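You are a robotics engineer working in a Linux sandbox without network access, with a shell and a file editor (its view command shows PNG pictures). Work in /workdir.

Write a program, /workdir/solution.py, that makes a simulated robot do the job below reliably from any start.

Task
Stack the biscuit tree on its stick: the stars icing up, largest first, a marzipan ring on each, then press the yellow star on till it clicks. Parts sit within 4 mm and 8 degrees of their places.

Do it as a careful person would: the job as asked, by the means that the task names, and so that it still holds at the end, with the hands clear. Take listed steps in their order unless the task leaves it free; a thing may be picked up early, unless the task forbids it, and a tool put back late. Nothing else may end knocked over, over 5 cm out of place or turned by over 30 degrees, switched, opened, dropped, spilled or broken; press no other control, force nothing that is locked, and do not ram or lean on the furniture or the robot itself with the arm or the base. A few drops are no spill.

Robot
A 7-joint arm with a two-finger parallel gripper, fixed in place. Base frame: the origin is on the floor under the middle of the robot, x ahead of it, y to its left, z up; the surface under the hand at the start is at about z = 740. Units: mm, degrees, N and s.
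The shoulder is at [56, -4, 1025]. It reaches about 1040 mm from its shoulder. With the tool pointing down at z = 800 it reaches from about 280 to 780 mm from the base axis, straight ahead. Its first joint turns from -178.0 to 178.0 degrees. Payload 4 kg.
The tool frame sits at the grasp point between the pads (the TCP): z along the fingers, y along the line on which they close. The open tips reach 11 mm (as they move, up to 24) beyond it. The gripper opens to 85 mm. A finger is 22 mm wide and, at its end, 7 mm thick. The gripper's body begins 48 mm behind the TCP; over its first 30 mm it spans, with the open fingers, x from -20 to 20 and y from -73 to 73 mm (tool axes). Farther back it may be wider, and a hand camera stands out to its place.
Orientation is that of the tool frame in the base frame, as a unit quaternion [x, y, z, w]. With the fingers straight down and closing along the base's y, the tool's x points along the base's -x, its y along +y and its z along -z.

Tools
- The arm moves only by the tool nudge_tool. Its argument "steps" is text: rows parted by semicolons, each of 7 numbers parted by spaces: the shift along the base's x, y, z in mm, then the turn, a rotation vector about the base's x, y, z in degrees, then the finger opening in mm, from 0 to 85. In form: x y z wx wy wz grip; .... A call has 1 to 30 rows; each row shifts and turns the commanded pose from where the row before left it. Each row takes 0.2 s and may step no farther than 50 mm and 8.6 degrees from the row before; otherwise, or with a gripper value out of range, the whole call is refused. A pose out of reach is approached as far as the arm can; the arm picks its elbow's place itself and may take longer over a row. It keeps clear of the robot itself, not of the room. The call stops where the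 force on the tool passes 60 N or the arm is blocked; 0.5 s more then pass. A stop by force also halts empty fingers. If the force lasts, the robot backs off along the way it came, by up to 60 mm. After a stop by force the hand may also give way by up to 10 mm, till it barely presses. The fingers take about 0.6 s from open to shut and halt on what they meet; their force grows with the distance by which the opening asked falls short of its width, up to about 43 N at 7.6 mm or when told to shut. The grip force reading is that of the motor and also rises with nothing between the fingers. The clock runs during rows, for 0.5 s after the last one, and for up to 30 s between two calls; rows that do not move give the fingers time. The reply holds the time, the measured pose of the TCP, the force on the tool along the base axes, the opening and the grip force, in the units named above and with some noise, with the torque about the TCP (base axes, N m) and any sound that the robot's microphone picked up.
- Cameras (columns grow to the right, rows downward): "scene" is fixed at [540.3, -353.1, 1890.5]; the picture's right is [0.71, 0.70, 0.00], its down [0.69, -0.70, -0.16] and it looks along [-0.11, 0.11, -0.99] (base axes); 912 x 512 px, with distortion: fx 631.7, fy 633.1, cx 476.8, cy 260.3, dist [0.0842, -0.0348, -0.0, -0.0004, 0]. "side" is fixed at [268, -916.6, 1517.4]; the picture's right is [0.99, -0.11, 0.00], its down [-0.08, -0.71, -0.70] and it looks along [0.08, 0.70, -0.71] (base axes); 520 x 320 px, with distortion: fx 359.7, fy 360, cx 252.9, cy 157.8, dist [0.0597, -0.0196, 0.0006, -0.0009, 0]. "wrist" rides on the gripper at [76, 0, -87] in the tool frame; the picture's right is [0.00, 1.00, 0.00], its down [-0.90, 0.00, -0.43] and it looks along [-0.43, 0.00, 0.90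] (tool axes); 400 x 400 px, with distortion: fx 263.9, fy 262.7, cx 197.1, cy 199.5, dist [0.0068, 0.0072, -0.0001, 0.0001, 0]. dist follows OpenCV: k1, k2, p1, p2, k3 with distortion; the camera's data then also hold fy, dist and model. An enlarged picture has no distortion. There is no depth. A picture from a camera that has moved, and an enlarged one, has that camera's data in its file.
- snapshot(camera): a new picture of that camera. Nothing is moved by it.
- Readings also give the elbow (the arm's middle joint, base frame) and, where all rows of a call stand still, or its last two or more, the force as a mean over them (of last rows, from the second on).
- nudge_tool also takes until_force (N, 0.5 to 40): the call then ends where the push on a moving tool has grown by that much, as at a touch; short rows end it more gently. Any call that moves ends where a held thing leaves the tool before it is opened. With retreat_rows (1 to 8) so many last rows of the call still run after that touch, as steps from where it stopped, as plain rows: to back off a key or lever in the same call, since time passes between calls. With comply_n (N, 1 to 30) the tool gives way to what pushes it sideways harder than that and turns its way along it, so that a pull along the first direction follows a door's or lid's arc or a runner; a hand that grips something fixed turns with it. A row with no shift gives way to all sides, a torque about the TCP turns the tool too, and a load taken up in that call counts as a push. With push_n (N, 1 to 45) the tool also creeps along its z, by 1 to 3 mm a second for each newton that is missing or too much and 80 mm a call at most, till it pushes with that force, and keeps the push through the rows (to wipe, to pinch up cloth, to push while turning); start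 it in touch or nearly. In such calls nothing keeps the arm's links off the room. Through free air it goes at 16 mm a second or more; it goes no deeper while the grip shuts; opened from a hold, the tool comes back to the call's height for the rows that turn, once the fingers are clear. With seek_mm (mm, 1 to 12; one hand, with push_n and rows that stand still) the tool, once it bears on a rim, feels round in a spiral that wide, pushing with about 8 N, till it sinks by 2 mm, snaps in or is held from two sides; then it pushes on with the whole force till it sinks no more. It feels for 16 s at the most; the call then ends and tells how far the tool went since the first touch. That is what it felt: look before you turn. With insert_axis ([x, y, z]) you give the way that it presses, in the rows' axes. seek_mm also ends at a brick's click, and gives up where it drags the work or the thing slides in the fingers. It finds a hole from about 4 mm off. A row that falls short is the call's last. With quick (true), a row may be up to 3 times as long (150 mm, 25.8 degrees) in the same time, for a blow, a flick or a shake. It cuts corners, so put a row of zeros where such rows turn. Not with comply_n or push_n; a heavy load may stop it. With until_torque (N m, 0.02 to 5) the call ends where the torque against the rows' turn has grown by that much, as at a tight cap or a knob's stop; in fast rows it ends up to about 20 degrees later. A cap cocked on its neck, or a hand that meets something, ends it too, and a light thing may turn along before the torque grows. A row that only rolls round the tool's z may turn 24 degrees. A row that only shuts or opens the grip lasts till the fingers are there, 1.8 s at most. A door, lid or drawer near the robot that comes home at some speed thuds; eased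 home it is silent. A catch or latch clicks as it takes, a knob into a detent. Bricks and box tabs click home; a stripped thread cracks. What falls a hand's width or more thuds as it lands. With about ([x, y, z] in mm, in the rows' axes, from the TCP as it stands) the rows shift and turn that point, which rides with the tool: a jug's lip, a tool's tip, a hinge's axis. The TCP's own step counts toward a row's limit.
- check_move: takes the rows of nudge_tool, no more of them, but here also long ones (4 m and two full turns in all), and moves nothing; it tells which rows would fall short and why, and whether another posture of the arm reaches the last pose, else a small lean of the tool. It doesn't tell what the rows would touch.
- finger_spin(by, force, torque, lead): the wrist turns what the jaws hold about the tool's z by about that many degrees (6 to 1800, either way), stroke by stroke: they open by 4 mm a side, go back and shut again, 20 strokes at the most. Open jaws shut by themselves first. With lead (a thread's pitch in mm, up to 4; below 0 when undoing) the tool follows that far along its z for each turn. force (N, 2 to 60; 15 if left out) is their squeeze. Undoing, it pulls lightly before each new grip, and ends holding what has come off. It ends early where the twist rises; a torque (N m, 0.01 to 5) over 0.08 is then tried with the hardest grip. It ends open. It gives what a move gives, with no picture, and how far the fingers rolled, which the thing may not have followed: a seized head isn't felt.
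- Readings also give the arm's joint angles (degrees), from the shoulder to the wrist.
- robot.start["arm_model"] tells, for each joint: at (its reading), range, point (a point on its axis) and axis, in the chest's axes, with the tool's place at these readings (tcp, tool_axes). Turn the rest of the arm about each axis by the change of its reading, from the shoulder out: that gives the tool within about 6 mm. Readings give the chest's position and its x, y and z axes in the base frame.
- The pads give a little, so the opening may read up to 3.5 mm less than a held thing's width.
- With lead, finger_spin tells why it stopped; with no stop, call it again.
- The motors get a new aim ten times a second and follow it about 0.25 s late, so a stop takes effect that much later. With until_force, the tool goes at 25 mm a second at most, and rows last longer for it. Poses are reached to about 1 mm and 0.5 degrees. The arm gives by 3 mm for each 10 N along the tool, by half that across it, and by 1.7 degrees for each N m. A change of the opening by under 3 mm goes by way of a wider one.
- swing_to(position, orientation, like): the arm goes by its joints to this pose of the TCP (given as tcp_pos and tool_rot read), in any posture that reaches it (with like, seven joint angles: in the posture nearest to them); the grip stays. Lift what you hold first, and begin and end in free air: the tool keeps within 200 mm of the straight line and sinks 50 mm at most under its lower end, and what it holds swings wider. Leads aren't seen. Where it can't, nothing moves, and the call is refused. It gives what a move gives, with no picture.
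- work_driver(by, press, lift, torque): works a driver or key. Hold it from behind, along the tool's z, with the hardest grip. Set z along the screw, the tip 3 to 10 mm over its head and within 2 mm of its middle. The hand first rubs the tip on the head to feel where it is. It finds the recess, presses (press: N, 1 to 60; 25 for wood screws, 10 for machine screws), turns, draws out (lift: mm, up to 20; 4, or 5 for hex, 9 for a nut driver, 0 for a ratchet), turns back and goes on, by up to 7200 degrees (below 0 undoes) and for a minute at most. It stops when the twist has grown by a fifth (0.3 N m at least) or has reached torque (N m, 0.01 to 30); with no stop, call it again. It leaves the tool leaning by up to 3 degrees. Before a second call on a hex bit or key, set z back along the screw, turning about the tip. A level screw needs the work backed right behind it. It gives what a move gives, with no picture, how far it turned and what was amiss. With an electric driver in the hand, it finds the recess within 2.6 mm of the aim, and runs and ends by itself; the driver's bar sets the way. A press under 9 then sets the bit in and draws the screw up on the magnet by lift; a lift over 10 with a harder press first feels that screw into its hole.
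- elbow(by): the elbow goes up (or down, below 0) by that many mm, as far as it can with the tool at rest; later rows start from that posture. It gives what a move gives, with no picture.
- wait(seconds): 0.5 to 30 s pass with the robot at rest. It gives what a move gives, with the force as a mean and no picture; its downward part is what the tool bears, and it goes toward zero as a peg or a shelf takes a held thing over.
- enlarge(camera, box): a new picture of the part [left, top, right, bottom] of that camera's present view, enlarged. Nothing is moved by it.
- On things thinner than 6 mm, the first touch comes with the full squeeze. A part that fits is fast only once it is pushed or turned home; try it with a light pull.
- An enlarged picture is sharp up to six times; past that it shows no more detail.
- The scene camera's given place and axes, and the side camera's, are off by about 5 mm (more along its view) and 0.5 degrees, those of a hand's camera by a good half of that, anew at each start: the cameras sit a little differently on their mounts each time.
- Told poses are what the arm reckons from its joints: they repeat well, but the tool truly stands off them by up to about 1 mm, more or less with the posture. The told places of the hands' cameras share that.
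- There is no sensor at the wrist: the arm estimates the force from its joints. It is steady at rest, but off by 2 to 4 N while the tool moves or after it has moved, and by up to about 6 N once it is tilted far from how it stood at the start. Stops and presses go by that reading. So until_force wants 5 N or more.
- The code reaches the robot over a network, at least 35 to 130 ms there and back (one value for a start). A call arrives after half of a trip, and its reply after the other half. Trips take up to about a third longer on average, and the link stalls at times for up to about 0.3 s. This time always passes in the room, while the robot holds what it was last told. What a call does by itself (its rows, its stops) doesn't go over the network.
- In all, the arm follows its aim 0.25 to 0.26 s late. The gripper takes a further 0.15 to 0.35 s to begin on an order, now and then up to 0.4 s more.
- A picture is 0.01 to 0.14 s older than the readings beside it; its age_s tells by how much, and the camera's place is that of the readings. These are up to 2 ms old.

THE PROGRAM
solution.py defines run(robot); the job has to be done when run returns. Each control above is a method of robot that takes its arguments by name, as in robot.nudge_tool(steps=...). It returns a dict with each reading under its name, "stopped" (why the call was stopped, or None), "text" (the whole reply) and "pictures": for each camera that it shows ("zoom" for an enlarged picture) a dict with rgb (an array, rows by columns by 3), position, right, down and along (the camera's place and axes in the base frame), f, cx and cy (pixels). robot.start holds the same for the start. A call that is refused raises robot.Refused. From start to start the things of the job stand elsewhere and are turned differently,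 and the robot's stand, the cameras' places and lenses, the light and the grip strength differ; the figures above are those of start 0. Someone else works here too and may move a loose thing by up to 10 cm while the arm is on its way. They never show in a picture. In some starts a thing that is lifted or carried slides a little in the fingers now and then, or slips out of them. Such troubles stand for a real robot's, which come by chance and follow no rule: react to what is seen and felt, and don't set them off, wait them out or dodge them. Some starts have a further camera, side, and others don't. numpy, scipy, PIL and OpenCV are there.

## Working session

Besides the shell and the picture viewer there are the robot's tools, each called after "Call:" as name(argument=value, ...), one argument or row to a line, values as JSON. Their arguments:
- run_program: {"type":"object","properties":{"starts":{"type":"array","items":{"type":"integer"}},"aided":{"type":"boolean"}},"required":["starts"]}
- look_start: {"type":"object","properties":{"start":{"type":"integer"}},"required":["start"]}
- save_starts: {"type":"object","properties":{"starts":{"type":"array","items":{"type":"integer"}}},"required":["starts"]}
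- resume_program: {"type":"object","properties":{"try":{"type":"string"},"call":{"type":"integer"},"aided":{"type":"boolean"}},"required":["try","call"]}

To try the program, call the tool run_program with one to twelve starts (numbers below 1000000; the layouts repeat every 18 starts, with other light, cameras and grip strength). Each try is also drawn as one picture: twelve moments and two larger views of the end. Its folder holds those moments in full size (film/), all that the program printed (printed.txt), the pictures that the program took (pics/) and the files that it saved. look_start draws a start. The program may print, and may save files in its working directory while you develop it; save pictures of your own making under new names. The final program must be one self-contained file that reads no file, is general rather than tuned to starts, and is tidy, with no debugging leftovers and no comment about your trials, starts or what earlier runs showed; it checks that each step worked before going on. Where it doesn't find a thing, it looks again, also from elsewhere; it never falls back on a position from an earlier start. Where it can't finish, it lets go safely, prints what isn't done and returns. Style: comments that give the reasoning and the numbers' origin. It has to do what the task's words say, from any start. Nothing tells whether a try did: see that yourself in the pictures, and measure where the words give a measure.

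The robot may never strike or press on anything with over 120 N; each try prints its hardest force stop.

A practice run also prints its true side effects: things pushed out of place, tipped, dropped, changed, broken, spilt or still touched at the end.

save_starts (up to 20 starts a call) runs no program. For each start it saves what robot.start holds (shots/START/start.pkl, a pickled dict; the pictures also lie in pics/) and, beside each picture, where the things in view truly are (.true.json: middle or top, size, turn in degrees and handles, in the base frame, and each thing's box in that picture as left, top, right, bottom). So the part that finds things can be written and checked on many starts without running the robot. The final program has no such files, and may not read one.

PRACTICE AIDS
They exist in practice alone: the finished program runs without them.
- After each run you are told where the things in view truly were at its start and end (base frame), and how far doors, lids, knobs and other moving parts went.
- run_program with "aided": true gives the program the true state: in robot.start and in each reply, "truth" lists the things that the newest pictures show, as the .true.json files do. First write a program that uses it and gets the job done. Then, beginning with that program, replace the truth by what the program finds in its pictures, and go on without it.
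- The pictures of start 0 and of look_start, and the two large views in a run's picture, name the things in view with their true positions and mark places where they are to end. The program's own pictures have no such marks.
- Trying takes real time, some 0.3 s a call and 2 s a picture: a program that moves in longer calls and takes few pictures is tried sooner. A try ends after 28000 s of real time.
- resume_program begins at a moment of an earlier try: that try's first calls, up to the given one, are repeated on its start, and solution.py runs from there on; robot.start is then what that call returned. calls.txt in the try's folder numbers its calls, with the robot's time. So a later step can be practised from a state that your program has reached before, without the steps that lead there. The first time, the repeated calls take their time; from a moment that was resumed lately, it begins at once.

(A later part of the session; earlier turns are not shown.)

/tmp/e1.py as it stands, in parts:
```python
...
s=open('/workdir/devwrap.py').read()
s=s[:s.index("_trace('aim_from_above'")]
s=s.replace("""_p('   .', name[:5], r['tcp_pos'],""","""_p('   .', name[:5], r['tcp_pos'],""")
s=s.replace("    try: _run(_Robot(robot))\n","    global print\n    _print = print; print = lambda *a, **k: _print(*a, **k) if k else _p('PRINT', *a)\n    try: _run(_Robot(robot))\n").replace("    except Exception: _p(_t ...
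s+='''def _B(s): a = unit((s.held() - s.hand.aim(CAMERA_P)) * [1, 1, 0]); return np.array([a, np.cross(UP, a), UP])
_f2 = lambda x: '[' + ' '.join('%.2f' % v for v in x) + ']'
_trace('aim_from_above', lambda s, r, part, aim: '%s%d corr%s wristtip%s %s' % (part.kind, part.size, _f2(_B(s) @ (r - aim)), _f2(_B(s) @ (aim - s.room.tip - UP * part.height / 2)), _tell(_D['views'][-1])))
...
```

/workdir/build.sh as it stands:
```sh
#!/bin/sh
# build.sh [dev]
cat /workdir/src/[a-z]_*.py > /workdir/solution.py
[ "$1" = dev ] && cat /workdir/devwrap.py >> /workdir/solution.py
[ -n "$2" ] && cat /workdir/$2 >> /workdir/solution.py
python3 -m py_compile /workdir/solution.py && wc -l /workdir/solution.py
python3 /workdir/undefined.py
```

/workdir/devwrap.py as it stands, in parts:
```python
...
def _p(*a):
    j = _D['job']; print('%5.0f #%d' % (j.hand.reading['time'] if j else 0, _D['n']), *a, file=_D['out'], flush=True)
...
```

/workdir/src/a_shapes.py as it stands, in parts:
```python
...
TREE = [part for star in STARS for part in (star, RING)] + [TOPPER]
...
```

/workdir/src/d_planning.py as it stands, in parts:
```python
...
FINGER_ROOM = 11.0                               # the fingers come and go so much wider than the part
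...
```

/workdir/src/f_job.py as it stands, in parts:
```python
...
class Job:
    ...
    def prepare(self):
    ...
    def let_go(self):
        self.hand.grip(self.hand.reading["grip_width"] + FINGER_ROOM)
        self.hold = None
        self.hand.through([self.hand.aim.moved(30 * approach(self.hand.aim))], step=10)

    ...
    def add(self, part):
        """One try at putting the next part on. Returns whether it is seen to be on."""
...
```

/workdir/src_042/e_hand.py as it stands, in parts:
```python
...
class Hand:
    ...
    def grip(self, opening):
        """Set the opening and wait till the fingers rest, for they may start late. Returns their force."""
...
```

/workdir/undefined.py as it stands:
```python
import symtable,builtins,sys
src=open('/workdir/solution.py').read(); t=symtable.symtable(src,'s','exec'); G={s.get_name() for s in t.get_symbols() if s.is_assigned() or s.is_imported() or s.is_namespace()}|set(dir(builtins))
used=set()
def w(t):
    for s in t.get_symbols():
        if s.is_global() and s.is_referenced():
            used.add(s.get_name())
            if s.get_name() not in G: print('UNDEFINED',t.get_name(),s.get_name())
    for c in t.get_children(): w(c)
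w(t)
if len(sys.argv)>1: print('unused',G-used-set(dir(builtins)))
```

```bash
cd /workdir && cat > sqx.py <<'EOF'
import re,glob,sys
for f in sorted(glob.glob(f'runs/{sys.argv[1]}/dev.txt')):
    rows={}
    for l in open(f):
        m=re.search(r'SQ (\S+) rk (\S+) short (\S+) ph (\S+) from (\S+) ask (\S+) w (\S+) F (\S+)',l)
        if m: rows.setdefault((m[1],m[2],m[3],m[6]),[]).append((m[5],m[7],m[8]))
    print(f)
    for k,v in rows.items(): print('  S%s rk%5s sh%5s ask%s w%s |'%(*k,v[0][1]),' '.join('%5s'%x[2] for x in v))
    if rows: print('  from',[x[0] for x in list(rows.values())[0]])
EOF
python3 sqx.py '045_*'; for s in 110 52 39; do grep -v "   \." runs/045_start$s/dev.txt | tail -5 | cut -c1-220; done
```

```text
runs/045_start104/dev.txt
  S37.1 rk  9.5 sh 3.24 ask53.81 w56.7 |  11.0  11.1  11.4  11.6  11.2  11.4  11.6
  S37.1 rk 11.0 sh 3.55 ask53.50 w56.7 |  11.8  11.9  12.1  11.6  11.8  11.5  13.9
  S37.1 rk 12.5 sh 3.86 ask53.20 w57.3 |  12.0  11.8  11.6  11.9  11.9  15.3  12.0
  S37.1 rk 14.0 sh 4.17 ask52.89 w56.7 |  15.1  15.2  15.5  15.4  15.7  15.4  15.2
  S37.1 rk 15.5 sh 4.47 ask52.58 w57.3 |  15.1  15.6  15.6  15.7  14.9  15.3  15.4
  S37.1 rk 17.0 sh 4.78 ask52.28 w57.3 |  19.4  19.1  18.9  19.3  19.1  18.9  18.9
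  S37.1 rk 18.5 sh 5.09 ask51.97 w57.3 |  19.6  19.4  19.1  19.4  19.8  19.6  19.1
  S37.1 rk 20.0 sh 5.39 ask51.66 w56.7 |  19.2  19.8  19.1  19.1  19.6  19.5  19.0
  S37.1 rk 21.5 sh 5.70 ask51.35 w51.3 |   0.1
  from ['68.4', '68.4', '69.3', '69.3', '69.3', '70.5', '70.5']
runs/045_start106/dev.txt
  S29.6 rk  9.5 sh 3.74 ask53.32 w56.7 |  11.2  11.0  10.9  11.2  10.9  10.8  11.2
  S29.6 rk 11.0 sh 4.12 ask52.93 w56.7 |  14.0  10.8  11.3  11.4  11.1  11.1  11.1
  S29.6 rk 12.5 sh 4.51 ask52.55 w56.7 |  13.2  14.1  13.9  13.4  14.1  13.7  13.6
  S29.6 rk 14.0 sh 4.89 ask52.16 w56.7 |  16.9  14.3  17.0  16.8  14.1  14.1  14.4
  S29.6 rk 15.5 sh 5.28 ask51.78 w57.3 |  16.9  16.6  16.8  16.9  17.0  16.5  16.9
  S29.6 rk 17.0 sh 5.66 ask51.39 w56.7 |  16.9  16.8  16.7  16.9  16.4  16.7  16.5
  S29.6 rk 18.5 sh 6.05 ask51.01 w57.3 |  17.2  17.4  16.9  17.0  17.1  16.9  17.1
  S29.6 rk 20.0 sh 6.43 ask50.62 w51.3 |   0.2
  from ['68.4', '68.4', '69.3', '69.3', '69.3', '69.9', '69.9']
runs/045_start110/dev.txt
runs/045_start122/dev.txt
  S26.2 rk  9.5 sh 4.05 ask53.00 w56.7 |  12.6  12.1  12.3  12.3  12.6  12.2  12.7
  S26.2 rk 11.0 sh 4.48 ask52.57 w56.7 |  15.1  15.2  14.6  14.5  14.8  15.6  14.5
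  S26.2 rk 12.5 sh 4.92 ask52.14 w57.3 |  15.2  14.9  14.9  15.2  15.3  14.9  15.3
  S26.2 rk 14.0 sh 5.35 ask51.70 w57.3 |  16.9  17.3  17.6  17.4  16.9  17.2  17.3
  S26.2 rk 15.5 sh 5.79 ask51.27 w57.3 |  20.5  20.1  19.6  19.9  19.4  20.0  20.4
  S26.2 rk 17.0 sh 6.22 ask50.83 w57.3 |  22.2   0.1
  from ['68.1', '68.1', '69.3', '69.3', '69.3', '69.9', '69.9']
runs/045_start134/dev.txt
  S23.2 rk  9.5 sh 4.41 ask52.64 w57.2 |   9.4   9.2   9.5   8.9   8.8   8.8   8.9
  S23.2 rk 11.0 sh 4.91 ask52.15 w56.8 |   8.8   9.4   8.9   8.9   8.8   8.7   9.1
  S23.2 rk 12.5 sh 5.40 ask51.66 w56.8 |  11.2  11.2  10.8  11.1  11.3  10.8  11.2
  S23.2 rk 14.0 sh 5.89 ask51.17 w56.8 |  11.2  13.6  11.7  11.2  13.6  11.2  11.2
  S23.2 rk 15.5 sh 6.38 ask50.67 w56.8 |  13.2  13.9  13.2  13.6  13.1  13.4  13.2
  S23.2 rk 17.0 sh 6.87 ask50.18 w56.8 |  13.3  14.1  13.2  13.8  13.8  13.6  13.8
  S23.2 rk 18.5 sh 7.36 ask49.69 w56.8 |  14.3  13.5  13.4  13.9  13.1  13.5  13.6
  S23.2 rk 20.0 sh 7.86 ask49.20 w49.2 |   0.3
  from ['68.4', '68.4', '69.2', '69.2', '70.4', '70.4', '70.4']
runs/045_start39/dev.txt
  S22.6 rk  9.5 sh 4.49 ask52.56 w52.9 |   0.6
  from ['68.3']
runs/045_start47/dev.txt
  S21.6 rk  9.5 sh 4.64 ask52.42 w56.8 |  14.9  14.2  12.7  12.8  12.7  12.3  12.2
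  S21.6 rk 11.0 sh 5.17 ask51.89 w56.8 |  13.2  12.8  12.9  13.2  13.2  13.2  13.7
  S21.6 rk 12.5 sh 5.69 ask51.36 w56.8 |  17.1   0.2
  from ['68.3', '69.2', '69.2', '69.2', '70.0', '70.0', '70.0']
runs/045_start52/dev.txt
   13 #8 stand_from_above 2_stand_from_above_0 red n1 m0.71 p[ 608.  -110.6  746.4] d[-0.1 -0.2  6.4] tilt0.0 ERR[-2.   5.4  6.4] t0
   51 #29 MISHAP calibrate the stick's tip can't be made out | 12_calibrate_0 stick n2 m0.10 p[611.5 -85.5 932.4] d[ 0.5 -1.3  4.3] tilt0.3 ERR[ -8.5 -21.5   5.4] t0
   54 #32 free_hand False
   54 #32 PRINT Not on the tree: the 108 mm star, ring 1, the 98 mm star, ring 2, the 88 mm star, ring 3, the 78 mm star, ring 4, the 68 mm star, ring 5, the 58 mm star, ring 6, the 48 mm star, ring 7, the yellow star. S
   11 #8 stand_from_above 2_stand_from_above_0 red n1 m0.98 p[ 577.1 -317.2  729.5] d[ -3.    1.  -10.5] tilt0.0 ERR[  1.1   4.8 -10.5] t0
   38 #24 MISHAP calibrate the stick's tip can't be made out | 10_calibrate_0 stick n2 m0.10 p[ 582.2 -307.5  937.4] d[ 5.2 15.1  9.4] tilt0.7 ERR[-56.8  52.5  10.4] t0
   41 #27 free_hand False
   41 #27 PRINT Not on the tree: the 108 mm star, ring 1, the 98 mm star, ring 2, the 88 mm star, ring 3, the 78 mm star, ring 4, the 68 mm star, ring 5, the 58 mm star, ring 6, the 48 mm star, ring 7, the yellow star. S
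   64 #37 inspect 18_inspect_0 green n3 m0.96 p[779.6 -10.3 761.3] d[-0.1  0.1 -1.6] tilt1.5 ERR[ 0.6 -0.3 -1.7] t0
   64 #37 plan star 108 cost 0.2 lean 20 width 57 q[  9.  60.   0.  62.  23.  51. 105.]
   72 #40 reach_for 19_reach_for_0 green n2 m0.90 p[780.8  -8.4 762.8] d[ 1.2  1.9 -0.1] tilt0.3 ERR[ -9.2 -16.4  -0.2] t0
   80 #47 SQ 22.6 rk 9.5 short 4.49 ph 0.00 from 68.3 ask 52.56 w 52.9 F 0.6
   84 #50 PRINT The tree is stacked, and the yellow star has clicked on.
```

```bash
cd /workdir && cat > x_sq.py <<'EOF'
class _Done(BaseException): pass
def _squeeze(s, thing, width):
    hand = s.hand
    for ask in np.arange(56, 48, -0.15):
        hand.grip(width + FINGER_ROOM)
        F = hand.grip(ask)
        _p('SQ %.1f ask %.2f w %.1f F %.1f' % (hand.strength, ask, hand.reading['grip_width'], F))
        if F < 1 and abs(hand.reading['grip_width'] - width) > 3.5: return
def _sq(s, thing, width):
    _squeeze(s, thing, width); raise _Done()
Job.squeeze = _sq
def _build(s):
    for ask in np.arange(56, 48, -0.15):
        s.hand.grip(68.05); F = s.hand.grip(ask)
        _p('AIR %.1f ask %.2f w %.1f F %.1f' % (s.hand.strength, ask, s.hand.reading['grip_width'], F))
    for _ in range(3):
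        try: s.prepare(); break
        except Mishap: pass
    try:
        for _ in range(3): s.add(TREE[0])
    except _Done: s.let_go()
Job.build = _build
EOF
./build.sh dev x_sq.py
```

```text
1923 /workdir/solution.py
```

Call:
run_program(
  starts=[134,47,104,122,106],
  aided=true,
)

```text
start 134: the program ran to its end; ended at 495 s after 445 calls; force stops 0; side effects: tree star0 broken; picture: runs/046_start134/film.png
truly, at the start (base frame, mm): tree stand middle [612.0, -145.0, 834.0], turned -135.0 degrees; star biscuit middle [763.0, -45.0, 763.0], turned -135.0 degrees; marzipan ring middle [494.0, -90.0, 746.0], turned 13.0 degrees; star biscuit middle [410.0, -274.0, 763.0], turned -97.0 degrees; marzipan ring middle [698.0, 252.0, 746.0], turned -40.0 degrees; star biscuit middle [616.0, -329.0, 756.0], turned -149.0 degrees; marzipan ring middle [465.0, -43.0, 746.0], turned -97.0 degrees; star biscuit middle [778.0, 204.0, 754.0], turned 99.0 degrees; marzipan ring middle [322.0, -129.0, 746.0], turned 130.0 degrees; star biscuit middle [234.0, -319.0, 745.0], turned 40.0 degrees; marzipan ring middle [504.0, -200.0, 764.0], turned -23.0 degrees; star biscuit middle [581.0, 0.0, 745.0], turned -146.0 degrees; marzipan ring middle [532.0, -427.0, 746.0], turned 87.0 degrees; star biscuit middle [526.0, 72.0, 745.0], turned -73.0 degrees; marzipan ring middle [416.0, -397.0, 764.0], turned -52.0 degrees; sugar star middle [708.0, -193.0, 763.0], turned 67.0 degrees
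truly, at the end (base frame, mm): tree stand middle [612.0, -145.0, 834.0], turned -135.0 degrees; star biscuit middle [-3993.0, 8168.0, -59995.0], turned -137.0 degrees; marzipan ring middle [494.0, -90.0, 746.0], turned 13.0 degrees; star biscuit middle [410.0, -274.0, 763.0], turned -97.0 degrees; marzipan ring middle [698.0, 252.0, 746.0], turned -40.0 degrees; star biscuit middle [616.0, -329.0, 756.0], turned -149.0 degrees; marzipan ring middle [465.0, -43.0, 746.0], turned -97.0 degrees; star biscuit middle [779.0, 204.0, 754.0], turned 99.0 degrees; marzipan ring middle [322.0, -129.0, 746.0], turned 130.0 degrees; star biscuit middle [234.0, -319.0, 745.0], turned 40.0 degrees; marzipan ring middle [504.0, -200.0, 764.0], turned -23.0 degrees; star biscuit middle [581.0, 0.0, 745.0], turned -146.0 degrees; marzipan ring middle [532.0, -427.0, 746.0], turned 87.0 degrees; star biscuit middle [526.0, 72.0, 745.0], turned -73.0 degrees; marzipan ring middle [416.0, -397.0, 764.0], turned -52.0 degrees; sugar star middle [708.0, -193.0, 763.0], turned 67.0 degrees
stacked 0 real 363 cpu 7

start 47: the program ran to its end; ended at 429 s after 396 calls; force stops 1, the hardest at 60 N; side effects: tree star0 broken; picture: runs/046_start47/film.png
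truly, at the start (base frame, mm): tree stand middle [579.0, -183.0, 834.0], turned -132.0 degrees; star biscuit middle [488.0, -40.0, 745.0], turned -50.0 degrees; marzipan ring middle [685.0, 37.0, 764.0], turned 123.0 degrees; star biscuit middle [213.0, -394.0, 755.0], turned 135.0 degrees; marzipan ring middle [987.0, -5.0, 746.0], turned -11.0 degrees; star biscuit middle [504.0, -399.0, 763.0], turned 141.0 degrees; marzipan ring middle [379.0, -88.0, 746.0], turned 64.0 degrees; star biscuit middle [870.0, -53.0, 763.0], turned -44.0 degrees; marzipan ring middle [290.0, -220.0, 764.0], turned -139.0 degrees; star biscuit middle [303.0, -468.0, 759.0], turned 124.0 degrees; marzipan ring middle [419.0, -487.0, 746.0], turned -82.0 degrees; star biscuit middle [773.0, 138.0, 755.0], turned -103.0 degrees; marzipan ring middle [368.0, -201.0, 764.0], turned -81.0 degrees; star biscuit middle [441.0, -150.0, 745.0], turned -57.0 degrees; marzipan ring middle [182.0, -267.0, 746.0], turned -67.0 degrees; sugar star middle [361.0, -416.0, 781.0], turned -79.0 degrees
truly, at the end (base frame, mm): tree stand middle [579.0, -183.0, 834.0], turned -132.0 degrees; star biscuit middle [-4029.0, 8133.0, -59995.0], turned -48.0 degrees; marzipan ring middle [685.0, 37.0, 764.0], turned 123.0 degrees; star biscuit middle [213.0, -394.0, 755.0], turned 135.0 degrees; marzipan ring middle [987.0, -5.0, 746.0], turned -11.0 degrees; star biscuit middle [504.0, -399.0, 763.0], turned 141.0 degrees; marzipan ring middle [379.0, -88.0, 746.0], turned 64.0 degrees; star biscuit middle [870.0, -53.0, 763.0], turned -44.0 degrees; marzipan ring middle [290.0, -220.0, 764.0], turned -139.0 degrees; star biscuit middle [303.0, -468.0, 759.0], turned 124.0 degrees; marzipan ring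 middle [419.0, -487.0, 746.0], turned -82.0 degrees; star biscuit middle [773.0, 138.0, 755.0], turned -103.0 degrees; marzipan ring middle [368.0, -201.0, 764.0], turned -81.0 degrees; star biscuit middle [441.0, -150.0, 745.0], turned -57.0 degrees; marzipan ring middle [182.0, -267.0, 746.0], turned -67.0 degrees; sugar star middle [361.0, -416.0, 781.0], turned -79.0 degrees
stacked 0 real 297 cpu 6

start 104: the program ran to its end; ended at 413 s after 387 calls; force stops 0; side effects: tree star0 broken; picture: runs/046_start104/film.png
truly, at the start (base frame, mm): tree stand middle [569.0, -273.0, 834.0], turned -137.0 degrees; star biscuit middle [756.0, -364.0, 745.0], turned 36.0 degrees; marzipan ring middle [721.0, 133.0, 746.0], turned 13.0 degrees; star biscuit middle [340.0, -498.0, 763.0], turned 75.0 degrees; marzipan ring middle [749.0, 98.0, 746.0], turned 116.0 degrees; star biscuit middle [608.0, -497.0, 755.0], turned -57.0 degrees; marzipan ring middle [646.0, -47.0, 764.0], turned -18.0 degrees; star biscuit middle [815.0, -65.0, 763.0], turned -158.0 degrees; marzipan ring middle [288.0, -317.0, 746.0], turned -6.0 degrees; star biscuit middle [414.0, -595.0, 763.0], turned 62.0 degrees; marzipan ring middle [455.0, -223.0, 746.0], turned 52.0 degrees; star biscuit middle [540.0, -86.0, 745.0], turned 126.0 degrees; marzipan ring middle [315.0, -195.0, 746.0], turned 93.0 degrees; star biscuit middle [943.0, -156.0, 745.0], turned -158.0 degrees; marzipan ring middle [192.0, -424.0, 746.0], turned 24.0 degrees; sugar star middle [458.0, -318.0, 781.0], turned 98.0 degrees
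truly, at the end (base frame, mm): tree stand middle [569.0, -273.0, 834.0], turned -137.0 degrees; star biscuit middle [-4029.0, 8062.0, -59995.0], turned 38.0 degrees; marzipan ring middle [721.0, 133.0, 746.0], turned 13.0 degrees; star biscuit middle [340.0, -498.0, 763.0], turned 75.0 degrees; marzipan ring middle [749.0, 98.0, 746.0], turned 116.0 degrees; star biscuit middle [608.0, -497.0, 755.0], turned -57.0 degrees; marzipan ring middle [646.0, -47.0, 764.0], turned -18.0 degrees; star biscuit middle [815.0, -65.0, 763.0], turned -158.0 degrees; marzipan ring middle [288.0, -317.0, 746.0], turned -6.0 degrees; star biscuit middle [414.0, -595.0, 763.0], turned 62.0 degrees; marzipan ring middle [455.0, -223.0, 746.0], turned 52.0 degrees; star biscuit middle [540.0, -86.0, 745.0], turned 126.0 degrees; marzipan ring middle [315.0, -195.0, 746.0], turned 93.0 degrees; star biscuit middle [943.0, -156.0, 745.0], turned -158.0 degrees; marzipan ring middle [192.0, -424.0, 746.0], turned 24.0 degrees; sugar star middle [458.0, -318.0, 781.0], turned 98.0 degrees
stacked 0 real 292 cpu 7

start 122: the program ran to its end; ended at 481 s after 430 calls; force stops 0; side effects: tree star0 broken; picture: runs/046_start122/film.png
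truly, at the start (base frame, mm): tree stand middle [569.0, -273.0, 834.0], turned -137.0 degrees; star biscuit middle [756.0, -364.0, 745.0], turned 36.0 degrees; marzipan ring middle [721.0, 133.0, 746.0], turned 13.0 degrees; star biscuit middle [340.0, -498.0, 763.0], turned 75.0 degrees; marzipan ring middle [749.0, 98.0, 746.0], turned 116.0 degrees; star biscuit middle [608.0, -497.0, 755.0], turned -57.0 degrees; marzipan ring middle [646.0, -47.0, 764.0], turned -18.0 degrees; star biscuit middle [815.0, -65.0, 763.0], turned -158.0 degrees; marzipan ring middle [288.0, -317.0, 746.0], turned -6.0 degrees; star biscuit middle [414.0, -595.0, 763.0], turned 62.0 degrees; marzipan ring middle [455.0, -223.0, 746.0], turned 52.0 degrees; star biscuit middle [540.0, -86.0, 745.0], turned 126.0 degrees; marzipan ring middle [315.0, -195.0, 746.0], turned 93.0 degrees; star biscuit middle [943.0, -156.0, 745.0], turned -158.0 degrees; marzipan ring middle [192.0, -424.0, 746.0], turned 24.0 degrees; sugar star middle [458.0, -318.0, 781.0], turned 98.0 degrees
truly, at the end (base frame, mm): tree stand middle [600.0, -343.0, 834.0], turned -140.0 degrees; star biscuit middle [-4029.0, 8062.0, -59995.0], turned 38.0 degrees; marzipan ring middle [721.0, 133.0, 746.0], turned 13.0 degrees; star biscuit middle [340.0, -498.0, 763.0], turned 75.0 degrees; marzipan ring middle [749.0, 98.0, 746.0], turned 116.0 degrees; star biscuit middle [608.0, -497.0, 755.0], turned -57.0 degrees; marzipan ring middle [646.0, -47.0, 764.0], turned -18.0 degrees; star biscuit middle [815.0, -65.0, 763.0], turned -158.0 degrees; marzipan ring middle [288.0, -317.0, 746.0], turned -6.0 degrees; star biscuit middle [414.0, -595.0, 763.0], turned 62.0 degrees; marzipan ring middle [455.0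, -223.0, 746.0], turned 52.0 degrees; star biscuit middle [540.0, -86.0, 745.0], turned 126.0 degrees; marzipan ring middle [315.0, -195.0, 746.0], turned 93.0 degrees; star biscuit middle [943.0, -156.0, 745.0], turned -158.0 degrees; marzipan ring middle [192.0, -424.0, 746.0], turned 24.0 degrees; sugar star middle [458.0, -318.0, 781.0], turned 98.0 degrees
stacked 0 real 348 cpu 7

start 106: the program ran to its end; ended at 427 s after 406 calls; force stops 0; side effects: tree star0 broken; picture: runs/046_start106/film.png
truly, at the start (base frame, mm): tree stand middle [576.0, -322.0, 834.0], turned -135.0 degrees; star biscuit middle [723.0, -164.0, 763.0], turned 50.0 degrees; marzipan ring middle [530.0, -199.0, 751.0], turned 103.0 degrees; star biscuit middle [435.0, -474.0, 763.0], turned 55.0 degrees; marzipan ring middle [663.0, -113.0, 764.0], turned -17.0 degrees; star biscuit middle [592.0, -514.0, 755.0], turned -114.0 degrees; marzipan ring middle [544.0, -41.0, 746.0], turned -155.0 degrees; star biscuit middle [817.0, -31.0, 745.0], turned -134.0 degrees; marzipan ring middle [525.0, -437.0, 764.0], turned 83.0 degrees; star biscuit middle [314.0, -607.0, 745.0], turned -34.0 degrees; marzipan ring middle [526.0, -586.0, 746.0], turned 74.0 degrees; star biscuit middle [885.0, -251.0, 745.0], turned -74.0 degrees; marzipan ring middle [328.0, -512.0, 764.0], turned 9.0 degrees; star biscuit middle [440.0, -208.0, 745.0], turned -53.0 degrees; marzipan ring middle [491.0, -262.0, 746.0], turned -71.0 degrees; sugar star middle [246.0, -525.0, 763.0], turned 177.0 degrees
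truly, at the end (base frame, mm): tree stand middle [576.0, -322.0, 834.0], turned -135.0 degrees; star biscuit middle [-4029.0, 7991.0, -59995.0], turned 48.0 degrees; marzipan ring middle [530.0, -199.0, 751.0], turned 103.0 degrees; star biscuit middle [435.0, -474.0, 763.0], turned 55.0 degrees; marzipan ring middle [663.0, -113.0, 764.0], turned -17.0 degrees; star biscuit middle [592.0, -514.0, 755.0], turned -114.0 degrees; marzipan ring middle [544.0, -41.0, 746.0], turned -155.0 degrees; star biscuit middle [817.0, -31.0, 745.0], turned -134.0 degrees; marzipan ring middle [525.0, -437.0, 764.0], turned 83.0 degrees; star biscuit middle [314.0, -607.0, 745.0], turned -34.0 degrees; marzipan ring middle [526.0, -586.0, 746.0], turned 74.0 degrees; star biscuit middle [885.0, -251.0, 745.0], turned -74.0 degrees; marzipan ring middle [328.0, -512.0, 764.0], turned 9.0 degrees; star biscuit middle [440.0, -208.0, 745.0], turned -53.0 degrees; marzipan ring middle [491.0, -262.0, 746.0], turned -71.0 degrees; sugar star middle [246.0, -525.0, 763.0], turned 177.0 degrees
stacked 0 real 321 cpu 6
```

```bash
cd /workdir && cat > sqy.py <<'EOF'
import re,glob,sys
T={}
fs=sorted(glob.glob(f'runs/{sys.argv[1]}/dev.txt'))
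for f in fs:
    for l in open(f):
        m=re.search(r'(SQ|AIR) (\S+) ask (\S+) w (\S+) F (\S+)',l)
        if m: T.setdefault(m[3],{}).setdefault(f,{})[m[1]]=(m[4],m[5]); T.setdefault('S',{})[f]=m[2]
S=T.pop('S')
print('      ',' | '.join('%-15s'%(f[14:-8]+' S'+S[f]) for f in fs))
for a,v in T.items():
    print(a,' ',' | '.join('%4s %4s %5s'%(v[f].get('AIR',('',''))[0],*v[f].get('SQ',('',''))) for f in fs))
EOF
python3 sqy.py '046_*'
```

```text
       104 S37.1       | 106 S29.6       | 122 S26.2       | 134 S23.2       | 47 S21.6       
56.00   56.4 56.7   2.0 | 56.4 56.7   1.4 | 56.1 56.7   1.8 | 56.4 56.8   0.9 | 56.3 56.8   1.2
55.85   56.4 56.7   3.5 | 56.4 56.7   2.7 | 56.1 56.7   2.4 | 56.4 56.8   2.1 | 56.3 56.8   2.0
55.70   56.4 56.7   3.5 | 56.4 56.7   2.8 | 56.1 56.7   2.6 | 56.4 56.8   2.1 | 56.3 56.8   1.9
55.55   55.2 56.7   3.9 | 55.2 56.7   3.0 | 56.1 56.7   2.2 | 55.2 56.8   2.2 | 55.2 56.8   2.2
55.40   55.2 56.7   3.5 | 55.2 56.7   2.9 | 56.1 56.7   2.8 | 55.2 56.8   2.1 | 55.2 56.8   6.0
55.25   55.2 56.7   5.0 | 55.2 56.7   7.6 | 55.2 56.7   5.3 | 55.2 56.8   2.0 | 55.2 56.8   6.4
55.10   55.2 56.7   5.0 | 55.2 56.7   6.0 | 55.2 56.7   5.2 | 55.2 56.8   3.0 | 55.2 56.8   6.2
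54.95   55.2 56.7   8.5 | 55.2 56.7   6.1 | 55.2 56.7   6.9 | 55.2 56.8   4.5 | 55.2 56.8   5.8
54.80   55.2 56.7   8.2 | 55.2 56.7   8.1 | 55.2 56.7   7.1 | 55.2 56.8   4.7 | 55.2 56.8   5.9
54.65   55.2 56.7   7.8 | 55.2 56.7   5.8 | 55.2 56.7   5.2 | 55.2 56.8   4.2 | 55.2 56.8   6.4
54.50   54.3 56.7   7.9 | 54.3 56.7   5.6 | 55.2 56.7   7.0 | 54.4 56.8   4.4 | 54.3 56.8   6.2
54.35   54.3 56.7   7.5 | 54.3 56.7   8.1 | 54.0 56.7   7.5 | 54.4 56.8   4.6 | 54.3 56.8   6.7
54.20   54.3 56.7   7.9 | 54.3 56.7   8.1 | 54.0 56.7   7.0 | 54.4 56.8   4.6 | 54.3 56.8   8.2
54.05   54.3 56.7  11.6 | 54.3 56.7   8.1 | 54.0 56.7   9.4 | 54.4 57.2   4.3 | 54.3 56.8   8.2
53.90   54.3 56.7  11.3 | 54.3 56.7   8.5 | 54.0 57.3   9.8 | 54.4 57.2   6.3 | 54.3 56.8   8.0
53.75   54.3 56.7  11.5 | 54.3 56.7  10.8 | 54.0 57.3   9.8 | 54.4 57.2   6.8 | 54.3 56.8  10.2
53.60   54.3 56.7  11.6 | 54.3 56.7  10.9 | 54.0 57.3   9.5 | 54.4 57.2   6.5 | 54.3 56.8  10.3
53.45   53.1 56.7  11.6 | 53.1 57.3  11.1 | 54.0 57.3   9.6 | 53.2 56.8   7.1 | 53.2 56.8  10.4
53.30   53.1 56.7  12.4 | 53.1 57.3  11.3 | 53.1 57.3  12.6 | 53.2 57.2   6.8 | 53.2 56.8  10.2
53.15   53.1 56.7  15.8 | 53.1 56.7  10.9 | 53.1 57.3  12.1 | 53.2 57.2   6.8 | 53.2 57.1  10.4
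53.00   53.1 57.3  15.3 | 53.1 56.7  10.8 | 53.1 57.3  12.1 | 53.2 56.8   8.4 | 53.2 56.8  12.0
52.85   53.1 56.7  15.4 | 53.1 56.7  13.7 | 53.1 57.3  12.3 | 53.2 56.8   8.8 | 53.2 56.8  12.6
52.70   53.1 57.3  15.3 | 53.1 56.7  13.4 | 53.1 57.3  12.4 | 53.2 57.2   8.8 | 53.2 57.1  12.6
52.55   52.5 57.3  15.4 | 52.5 56.7  13.9 | 53.1 57.3  14.9 | 52.4 56.8   9.4 | 52.4 57.1  14.1
52.40   52.5 57.3  19.0 | 52.5 56.7  13.6 | 53.1 57.3  14.6 | 52.4 56.8   9.3 | 52.4 57.1  14.1
52.25   52.5 57.3  18.9 | 52.5 56.7  14.2 | 51.9 57.3  15.0 | 52.4 56.8   8.8 | 52.4 57.1  13.3
52.10   52.5 57.3  19.5 | 52.5 56.7  16.8 | 51.9 57.3  15.4 | 52.4 56.8  11.4 | 52.4 56.8  14.7
51.95   52.5 57.3  19.3 | 52.5 56.7  16.9 | 51.9 57.3  17.2 | 52.4 56.8  10.9 | 52.4 56.8  12.8
51.80   52.5 57.3  19.3 | 52.5 56.7  16.5 | 51.9 57.3  16.6 | 52.4 56.8  11.1 | 52.4 56.8  12.9
51.65   52.5 57.3  19.5 | 52.5 56.7  16.1 | 51.9 57.3  15.7 | 52.4 56.8  10.9 | 52.4 56.8  17.2
51.50   51.3 51.9   0.1 | 51.3 57.3  16.8 | 51.9 57.3  15.6 | 51.2 56.8  11.1 | 51.2 57.1  16.6
51.35   51.3            | 51.3 56.7  17.2 | 50.7 57.3  19.1 | 51.2 56.8  11.1 | 51.2 57.1  16.4
51.20   51.3            | 51.3 56.7  17.2 | 50.7 57.3  20.4 | 51.2 57.2  11.2 | 51.2 51.5   0.0
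51.05   51.3            | 51.3 56.7  16.6 | 50.7 56.7  19.8 | 51.2 57.2  11.5 | 51.2           
50.90   51.3            | 51.3 56.7  16.9 | 50.7 56.7  20.1 | 51.2 57.2  13.8 | 51.2           
50.75   51.3            | 51.3 56.7  19.8 | 50.7 56.7  22.7 | 51.2 57.2  13.8 | 51.2           
50.60   50.4            | 50.4 51.3   0.1 | 50.7 50.7   0.1 | 51.2 57.2  13.6 | 51.2           
50.45   50.4            | 50.4            | 50.7            | 50.4 57.2  13.2 | 50.1           
50.30   50.4            | 50.4            | 50.1            | 50.4 57.2  13.6 | 50.1           
50.15   50.4            | 50.4            | 50.1            | 50.0 57.2  13.4 | 50.1           
50.00   50.4            | 50.4            | 50.1            | 50.0 57.2  13.7 | 50.1           
49.85   50.4            | 50.4            | 50.1            | 50.0 57.2  13.6 | 50.1           
49.70   50.4            | 50.4            | 50.1            | 50.0 57.2  13.7 | 50.1           
49.55   49.2            | 49.2            | 50.1            | 49.2 57.2  15.8 | 50.1           
49.40   49.2            | 49.2            | 50.1            | 49.2 49.2   0.3 | 49.3           
49.25   49.2            | 49.2            | 48.9            | 49.2            | 49.3           
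49.10   49.2            | 49.2            | 48.9            | 49.2            | 49.3           
48.95   49.2            | 49.2            | 48.9            | 49.2            | 49.3           
48.80   49.2            | 49.2            | 48.9            | 49.2            | 49.3           
48.65   49.2            | 49.2            | 48.9            | 49.2            | 49.3           
48.50   48.3            | 48.3            | 48.9            | 48.0            | 47.9           
48.35   48.3            | 48.3            | 48.9            | 48.0            | 47.9           
48.20   48.3            | 48.3            | 48.0            | 48.0            | 47.9           
48.05   48.3            | 48.3            | 48.0            | 48.0            | 47.9           
```

```bash
cd /workdir && sed -n 225,400p src/d_planning.py; grep -n "star" src/a_shapes.py | head -30; cat sg.py; python3 sg.py '0[2-4]*' 108
```

```text
    """Whether a picture shows a thing's place from above, with next to nothing of its colour there."""
    grid = level_grid(thing.p, 20, 2)
    uv = view.project(grid)
    if not view.shows(uv).all() or unit(view.camera.p - thing.p)[2] < 0.75:
        return False
    return sample(view.colour(shape_of(thing.part)[0][0]), uv).sum() * 4 < 60


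# ---------------------------------------------------------------------------------------------- grasps
Grasp = namedtuple("Grasp", "hold width cost")   # hold: the tool's pose in the part's frame
FINGER_ROOM = 11.0                               # the fingers come and go so much wider than the part


def grasp_at(corner, azimuth, lean, width, cost):
    """The grasp that has the pads' lowest corners on either side of this point of the part."""
    R = leaning(azimuth, lean)
    return Grasp(Pose(R, np.array(corner) - R @ [np.sign(lean) * PAD_HALF, 0, tip_reach(width)]), width, cost)


def star_grasps(size):
    notch, tip = star_flank(size)
    shoulder = rz(30)[:2, :2] @ tip
    flare = 30 + bearing(tip - notch)
    for lean in (-55, -45, -30, -15, 10, 15, 20, 25, 30, 35, 40, 45, 55, 65, 75):
        # Over two neighbouring points, turned so that one pad lies flat on a flank: that keeps a large star level.
        # The pads cover both points' shoulders, and stay back from the next points, which stand square to them.
        slope = np.radians(lean % 90)
        front = min(2 * PAD_HALF * np.cos(slope), 9 / np.tan(slope))
        best = np.interp(lean % 90, [25, 45, 65], [2, -3, -9])
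        back = max(best, front + 0.12 * size + 6.5 - shoulder[0])
        # At other leans than 10 to 25 degrees the pads have too little of a heavy star's flanks.
        weak = np.interp(size, [78, 108], [0, 14]) * ramp(abs(lean - 15), 8, 15)
        for azimuth in (31 + flare, 29 - flare) if back * np.tan(slope) < 1.6 else ():
            corner = rz(30) @ [-shoulder[0], 0, -4] - rz(azimuth)[:, 0] * back
            yield grasp_at(corner, azimuth, lean, 2 * shoulder[1] * np.cos(np.radians(flare)),
                           min(abs(lean - 20) / 8, 3) + (back - best) / 2 + (size < 70) + weak)
        # A small star fits between the fingers from point to point, and so hangs by its middle.
        if size + FINGER_ROOM < FULL_OPEN:
            yield grasp_at([0, (lean % 90 - 45) / 8, -4], 90, lean, size, abs(lean - 25) / 25)


def ring_grasps():
    for lean in (-90, -75, -60, -50, -30, 10, 20, 30, 34, 38, 42, 46, 60, 75):
        ahead = np.sign(lean) * np.interp(abs(lean), [10, 38, 60, 90], [-5, 0, -0.5, 8])
        yield grasp_at([ahead, 0, -4.8], 0, lean, RING_SIZE, abs(lean - 28) / 25)
    # Pads that stay back from the middle hold less of the ring, but reach one that stands on its rim.
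    yield grasp_at([-5, 0, -7], 0, 46, RING_SIZE, 5)


def topper_grasps():
    """By its faces, above the socket; or else, as when it has fallen over, from side to side or end to end."""
    for lean in (-40, -20, 0, 15, 25, 40):
        corner = [np.interp(lean, [-40, -15, 0, 15, 40], [3, 9, 0, -9, -3]), 0, -6]
        yield grasp_at(corner, 0, lean, TOPPER_PLATE, abs(lean - 15) / 25)
    for lean in (-70, -55, -45, -35, -20, 0, 20, 35, 45, 55, 70):
        for azimuth in (0, 90, 180, 270):
            level, width = (0, TOPPER_HEIGHT) if azimuth % 180 else (9.3, TOPPER_SIZE)
            grasp = grasp_at(rz(azimuth) @ [(lean - 45 * np.sign(lean)) / 6, 0, -2], azimuth, lean, width, 9)
            hold = Pose(rz(90) @ ry(90), level * UP) @ grasp.hold
            yield Grasp(hold, width, grasp.cost + 3 * hold.R[2, 2])


@lru_cache(None)
def grasps_of(part):
    """The ways to hold a part, and the turns that map the part onto itself."""
    if part.kind == "star":
        return list(star_grasps(part.size)), [rz(60 * i) for i in range(6)]
    if part == RING:
        return list(ring_grasps()), [rx(flip) @ rz(yaw) for flip in (0, 180) for yaw in range(0, 360, 6)]
    return list(topper_grasps()), [rz(0), rz(180)]


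def stick_room(hold, width, length):
    """The gap between the hand and a stick that reaches so far up through the held part's middle."""
    gaps = [50.0]
    for points, _ in hand_solids(round(width)):
        points = hold(points).astype(np.float32)
        beside = points[points[:, 2] < length + 4, :2]
        if len(beside):
            gaps.append(-cv2.pointPolygonTest(cv2.convexHull(beside), (0, 0), True))
    return min(gaps) - STICK_RADIUS


def can_seat(room, part, hold, width, spare=0.0):
    """Whether a part held like this can go down the stick, to within 5 mm of its seat, with so much to spare."""
    if part.kind == "star" and unit(hold(CAMERA_P))[2] < 0.1:
        return False                             # seen edge-on, a star can't be measured in the fingers
    return (part == TOPPER or stick_room(hold, width, room.bare() - part.height / 2) > 2.5 + spare) \
        and overhang(part, hold, width) < 5 - spare


def overhang(part, hold, width):
    """How far the fingers reach below a part that they hold level."""
    return max(0.0, -part.height / 2 - hold(np.vstack(pad_pieces(width)))[:, 2].min())


def placings(room, hold, width, low, high):
    """The ways to lower a part from high to low: (cost, yaw, joint angles at the top)."""
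    options = []
    for yaw in range(0, 360, 15):
        tools = [Pose(rz(yaw), p) @ hold for p in (low, high)]
        cost = strain(*tools)
        if cost < np.inf:
            cost += room.risk(tools[0], min(width + FINGER_ROOM, FULL_OPEN), tree=norm((low - room.tip)[:2]) > 20)
            options.append((cost, yaw, joints_for(tools[1])))
    return [option for option in options if option[0] < 20]


def approach(tool):
    """The way from a grasp straight up, as far as the pads allow without rubbing."""
    return unit(UP - tool.R[:, 1] * tool.R[2, 1])


def plan_grasp(room, thing, pose):
    """The best Grasp for a part that lies in this pose, and the pose turned to suit it; None without any."""
    part, options = thing.part, []
    grasps, symmetries = grasps_of(part)
    for grasp in grasps:
        ways = placings(room, grasp.hold, grasp.width, room.seat(part), room.tip + 50 * UP)
        # A hold that won't do for the stick still serves to lay the part where it is easier to take.
        if part.overturned:                      # only a leaning hand can turn it over
            detour = np.interp(angle_between(grasp.hold.R[:, 2], -UP), [39, 40, 55], [25, 10, 0])
        elif ways and can_seat(room, part, grasp.hold, grasp.width, spare=1):
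            gap = stick_room(grasp.hold, grasp.width, room.bare())
            detour = np.interp(gap, [3, 7, 12], [6, 2, 0]) * (part != TOPPER)
        else:
            detour = 25
        for symmetry in symmetries:
            turned = pose @ Pose(symmetry)
            tool = turned @ grasp.hold
            if tool.R[2, 2] < -0.55:
                q = joints_for(tool)
                onward = min((cost + travel(q, to) for cost, _, to in ways), default=0)
                cost = grasp.cost + detour + onward + strain(tool, tool.moved(110 * UP)) + 4 * abs(tool.R[2, 1])
                cost += 6 * sum(norm(turn_of(tool.R @ R.T)) < 20 for R in thing.tried)
                options.append((cost, grasp, turned))
    best, least = None, 70
    for cost, grasp, turned in sorted(options, key=lambda option: option[0]):
        if cost >= least:
            break
        cost += room.risk(turned @ grasp.hold, grasp.width + FINGER_ROOM, thing)
        if cost < least:
            best, least = (grasp._replace(cost=cost), turned), cost
    return best
1:"""Stack the biscuit tree: seven stars, largest first, a marzipan ring on each, then the yellow star.
28:TOPPER_SIZE, TOPPER_HEIGHT = 41.0, 47.0         # "topper" is the yellow star
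42:STARS = [Part("star", size, STAR_THICK) for size in STAR_SIZES]
44:TREE = [part for star in STARS for part in (star, RING)] + [TOPPER]
126:def star_flank(size):
132:def star_point(notch, tip, *levels):
141:        point = np.vstack([star_point((8.1, 5.9), (20.5, 1.4), -3.6, 3.6),
142:                           star_point((7.2, 5.2), (19.6, 0.8), -4.5, 4.5)])
146:    notch, tip = star_flank(part.size)
147:    biscuit = np.vstack([star_point(notch - [0.1, 0.05], tip - [0.2, 0], -3.8, 4.0),
148:                         star_point(notch - [1.3, 0.75], tip - [1.3, 0.7], -4.9, 5.1)])
149:    icing = star_point(notch - [2.1, 1.2], tip - [4.7, 1.2], 5.0)                            # it leaves a border free
import re,glob,numpy as np,sys
V=lambda s:np.array([float(x) for x in s.split()])
R=[]
for f in sorted(glob.glob(f'runs/{sys.argv[1]}/dev.txt')):
    cur=None; rec=None
    for l in open(f):
        m=re.search(r'plan (\w+) (\S+) cost (\S+) lean (\S+) width (\S+)',l)
        if m: cur=(m[1],float(m[2]),m[4]); nsq=0; pF=0; rec=None; W=float(m[5]); pw=0
        m=re.search(r'#(\d+) +\. \w+ \[(.*?)\] .* g (\S+) (\S+) ',l)
        if m:
            tcp=V(m[2].replace(',',' ')); F=float(m[4]); w=float(m[3])
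            if cur: nsq+= W+7<pw<W+14 and w<W+3; pw=w
        m=re.search(r'#\d+ (reach_for|take|sight) \S+ green n\d+ m(\S+) p\[(.*?)\] d\[(.*?)\] tilt(\S+)',l)
        if m and cur and cur[0]=='star' and cur[1]>=float(sys.argv[2]):
            if m[1]=='reach_for': t0=float(m[5])
            elif m[1]=='take' and 'sight' in l:
                p=V(m[3]); u=(p-tcp)*[1,1,0]; u/=np.linalg.norm(u); d=V(m[4])
                rec=dict(f=f[5:-8],size=cur[1],lean=cur[2],n=nsq,F=F,t0=t0,out=d@u,dz=d[2],t1=float(m[5]),later=[]); R.append(rec)
            elif m[1]=='sight' and rec and len(rec['later'])<4: rec['later'].append(float(m[5]))
for r in sorted(R,key=lambda r:(-r['size'],-r['out'])): print('%(f)s s%(size)d lean %(lean)s n%(n)d F%(F).1f t0 %(t0).1f out %(out).1f dz %(dz).1f t1 %(t1).1f'%r,r['later'])
037_start108 s108 lean 20 n2 F15.0 t0 17.6 out 5.2 dz 2.6 t1 14.7 [26.3]
037_start113 s108 lean 45 n2 F14.6 t0 15.3 out 1.5 dz 0.9 t1 15.1 [0.1, 0.2, 0.2, 0.2]
036_start101 s108 lean 20 n5 F15.2 t0 0.0 out 1.0 dz 0.3 t1 0.1 [0.4, 0.3, 0.3, 0.3]
042_start113 s108 lean 45 n2 F14.1 t0 15.4 out 0.9 dz -1.2 t1 15.4 [1.5, 0.2]
037_start114 s108 lean 20 n6 F17.2 t0 0.1 out 0.9 dz 0.3 t1 0.1 [0.3, 0.2, 0.2, 0.2]
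036_start105 s108 lean 20 n5 F15.9 t0 0.2 out 0.9 dz 0.6 t1 0.1 [0.3, 2.6, 0.4, 0.4]
032_start24 s108 lean 20 n5 F15.6 t0 0.2 out 0.8 dz 0.3 t1 0.3 [0.3, 0.4, 0.2, 0.2]
033_start52 s108 lean 20 n2 F16.2 t0 0.0 out 0.8 dz 0.8 t1 0.0 [0.1, 0.1, 0.1, 0.1]
032_start23 s108 lean 45 n5 F16.4 t0 14.7 out 0.7 dz 0.2 t1 14.7 [0.2, 0.2, 0.2, 0.2]
032_start19 s108 lean 20 n4 F16.0 t0 0.1 out 0.7 dz 0.6 t1 0.1 [0.3, 0.2, 0.2, 0.2]
033_start39 s108 lean 20 n5 F17.2 t0 0.1 out 0.6 dz 1.0 t1 0.1 [0.2, 0.1, 3.5, 0.1]
033_start47 s108 lean 20 n2 F17.2 t0 0.0 out 0.6 dz 0.3 t1 0.1 [0.3, 0.2, 0.3, 0.3]
032_start27 s108 lean 20 n5 F15.7 t0 0.1 out 0.6 dz 0.3 t1 0.0 [0.2, 0.1, 0.2, 0.2]
032_start31 s108 lean 20 n5 F15.6 t0 0.1 out 0.6 dz 0.3 t1 0.2 [0.2, 0.1, 0.0, 0.0]
033_start44 s108 lean 20 n3 F16.2 t0 0.1 out 0.6 dz 0.0 t1 0.1 [5.4, 0.4, 0.3, 0.4]
042_start109 s108 lean 20 n1 F14.8 t0 0.1 out 0.6 dz -0.0 t1 0.3 [0.1, 0.1, 0.0, 0.1]
033_start38 s108 lean 20 n5 F20.6 t0 0.1 out 0.5 dz 0.3 t1 0.0 [0.3, 0.3, 0.3, 0.3]
037_start112 s108 lean 25 n4 F14.1 t0 14.9 out 0.5 dz -0.2 t1 14.7 [0.3, 0.3, 0.3, 0.4]
036_start106 s108 lean 20 n3 F16.6 t0 0.1 out 0.5 dz 0.0 t1 0.1 [0.1, 0.2, 0.2, 0.2]
036_start47 s108 lean 20 n2 F16.8 t0 0.0 out 0.5 dz 0.5 t1 0.1 [0.3, 0.2, 0.3, 0.3]
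042_start119 s108 lean 20 n1 F15.9 t0 0.1 out 0.5 dz 0.5 t1 0.1 [0.6, 0.2, 0.2, 0.3]
037_start111 s108 lean 20 n4 F16.0 t0 0.1 out 0.5 dz 0.2 t1 0.2 [0.2, 0.2, 0.2, 0.3]
032_start35 s108 lean 20 n1 F15.6 t0 16.9 out 0.5 dz 0.6 t1 16.5 [0.1, 0.2, 0.2, 0.2]
033_start40 s108 lean 20 n4 F15.1 t0 14.6 out 0.5 dz 0.6 t1 14.4 [0.3, 0.5, 0.4, 0.4]
032_start30 s108 lean 20 n3 F15.8 t0 0.1 out 0.4 dz 0.3 t1 0.0 [0.2, 0.2, 0.2, 0.2]
032_start33 s108 lean 20 n5 F15.0 t0 0.3 out 0.4 dz 0.0 t1 0.2 [0.1, 0.1, 0.1, 0.1]
036_start104 s108 lean 20 n2 F15.4 t0 0.1 out 0.4 dz 0.3 t1 0.2 [0.1, 0.1, 0.2, 0.2]
036_start102 s108 lean 20 n5 F14.0 t0 0.3 out 0.4 dz 0.3 t1 0.2 [0.3, 0.2, 0.1, 0.1]
042_start108 s108 lean 20 n2 F16.3 t0 15.0 out 0.3 dz -0.1 t1 15.0 [0.2, 0.1, 0.1, 0.2]
036_start103 s108 lean 20 n3 F15.7 t0 0.2 out 0.3 dz 0.2 t1 0.1 [0.2, 0.3, 0.2, 0.2]
036_start39 s108 lean 20 n5 F17.1 t0 0.4 out 0.3 dz -0.2 t1 0.3 [0.1, 0.2, 0.1, 0.0]
037_start116 s108 lean 20 n3 F15.7 t0 0.1 out 0.2 dz 0.4 t1 0.1 [0.1, 0.2, 0.2, 0.2]
042_start120 s108 lean 20 n3 F15.9 t0 0.1 out 0.2 dz -0.1 t1 0.1 [5.3, 0.1, 0.1, 0.1]
033_start50 s108 lean 20 n4 F18.0 t0 0.2 out 0.2 dz -0.0 t1 0.1 [0.2, 0.2, 0.2, 0.2]
037_start115 s108 lean 20 n3 F15.6 t0 14.3 out 0.2 dz 0.6 t1 14.3 [0.1, 0.2, 0.1, 0.2]
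042_start122 s108 lean 20 n1 F16.1 t0 0.2 out 0.2 dz -0.3 t1 0.1 [0.3, 0.4, 0.4, 0.3]
037_start107 s108 lean 20 n2 F14.5 t0 14.3 out 0.1 dz 0.2 t1 14.2 [0.2, 0.2, 0.2, 0.2]
037_start109 s108 lean 20 n1 F15.4 t0 0.2 out 0.1 dz 0.2 t1 0.2 [0.1, 0.1, 0.2, 0.2]
033_start39 s108 lean 20 n5 F17.1 t0 0.3 out 0.1 dz 0.2 t1 0.2 [0.3, 0.3, 5.6, 0.1]
037_start110 s108 lean 20 n2 F14.6 t0 0.2 out 0.1 dz -0.3 t1 0.2 [5.5, 0.1, 0.2, 0.2]
042_start110 s108 lean 20 n2 F16.4 t0 0.2 out 0.0 dz 0.4 t1 0.2 [0.3, 0.3, 0.3, 0.3]
033_start39 s108 lean 20 n5 F16.5 t0 0.0 out 0.0 dz 0.4 t1 0.3 [0.6, 0.2]
042_start121 s108 lean 20 n2 F17.6 t0 0.2 out 0.0 dz -0.0 t1 0.1 [0.0, 0.1, 0.1, 0.1]
037_start118 s108 lean 20 n1 F14.7 t0 0.3 out -0.0 dz 0.6 t1 0.3 [0.3, 0.4, 0.4, 0.3]
033_start36 s108 lean 20 n1 F15.5 t0 17.7 out -0.0 dz -0.0 t1 17.6 [0.5, 0.3, 1.4, 0.1]
033_start46 s108 lean 20 n3 F16.8 t0 0.3 out -0.1 dz 0.1 t1 0.3 [0.2, 0.2, 0.2, 0.2]
037_start117 s108 lean 20 n1 F15.0 t0 0.1 out -0.1 dz -0.1 t1 0.4 [0.2, 0.1, 0.3, 0.2]
042_start113 s108 lean 20 n2 F15.1 t0 0.2 out -0.2 dz -0.1 t1 0.2 [0.3, 0.2, 0.3, 0.3]
033_start43 s108 lean 20 n2 F16.2 t0 14.3 out -0.2 dz 0.3 t1 14.1 [0.1, 0.2, 0.1, 0.1]
```

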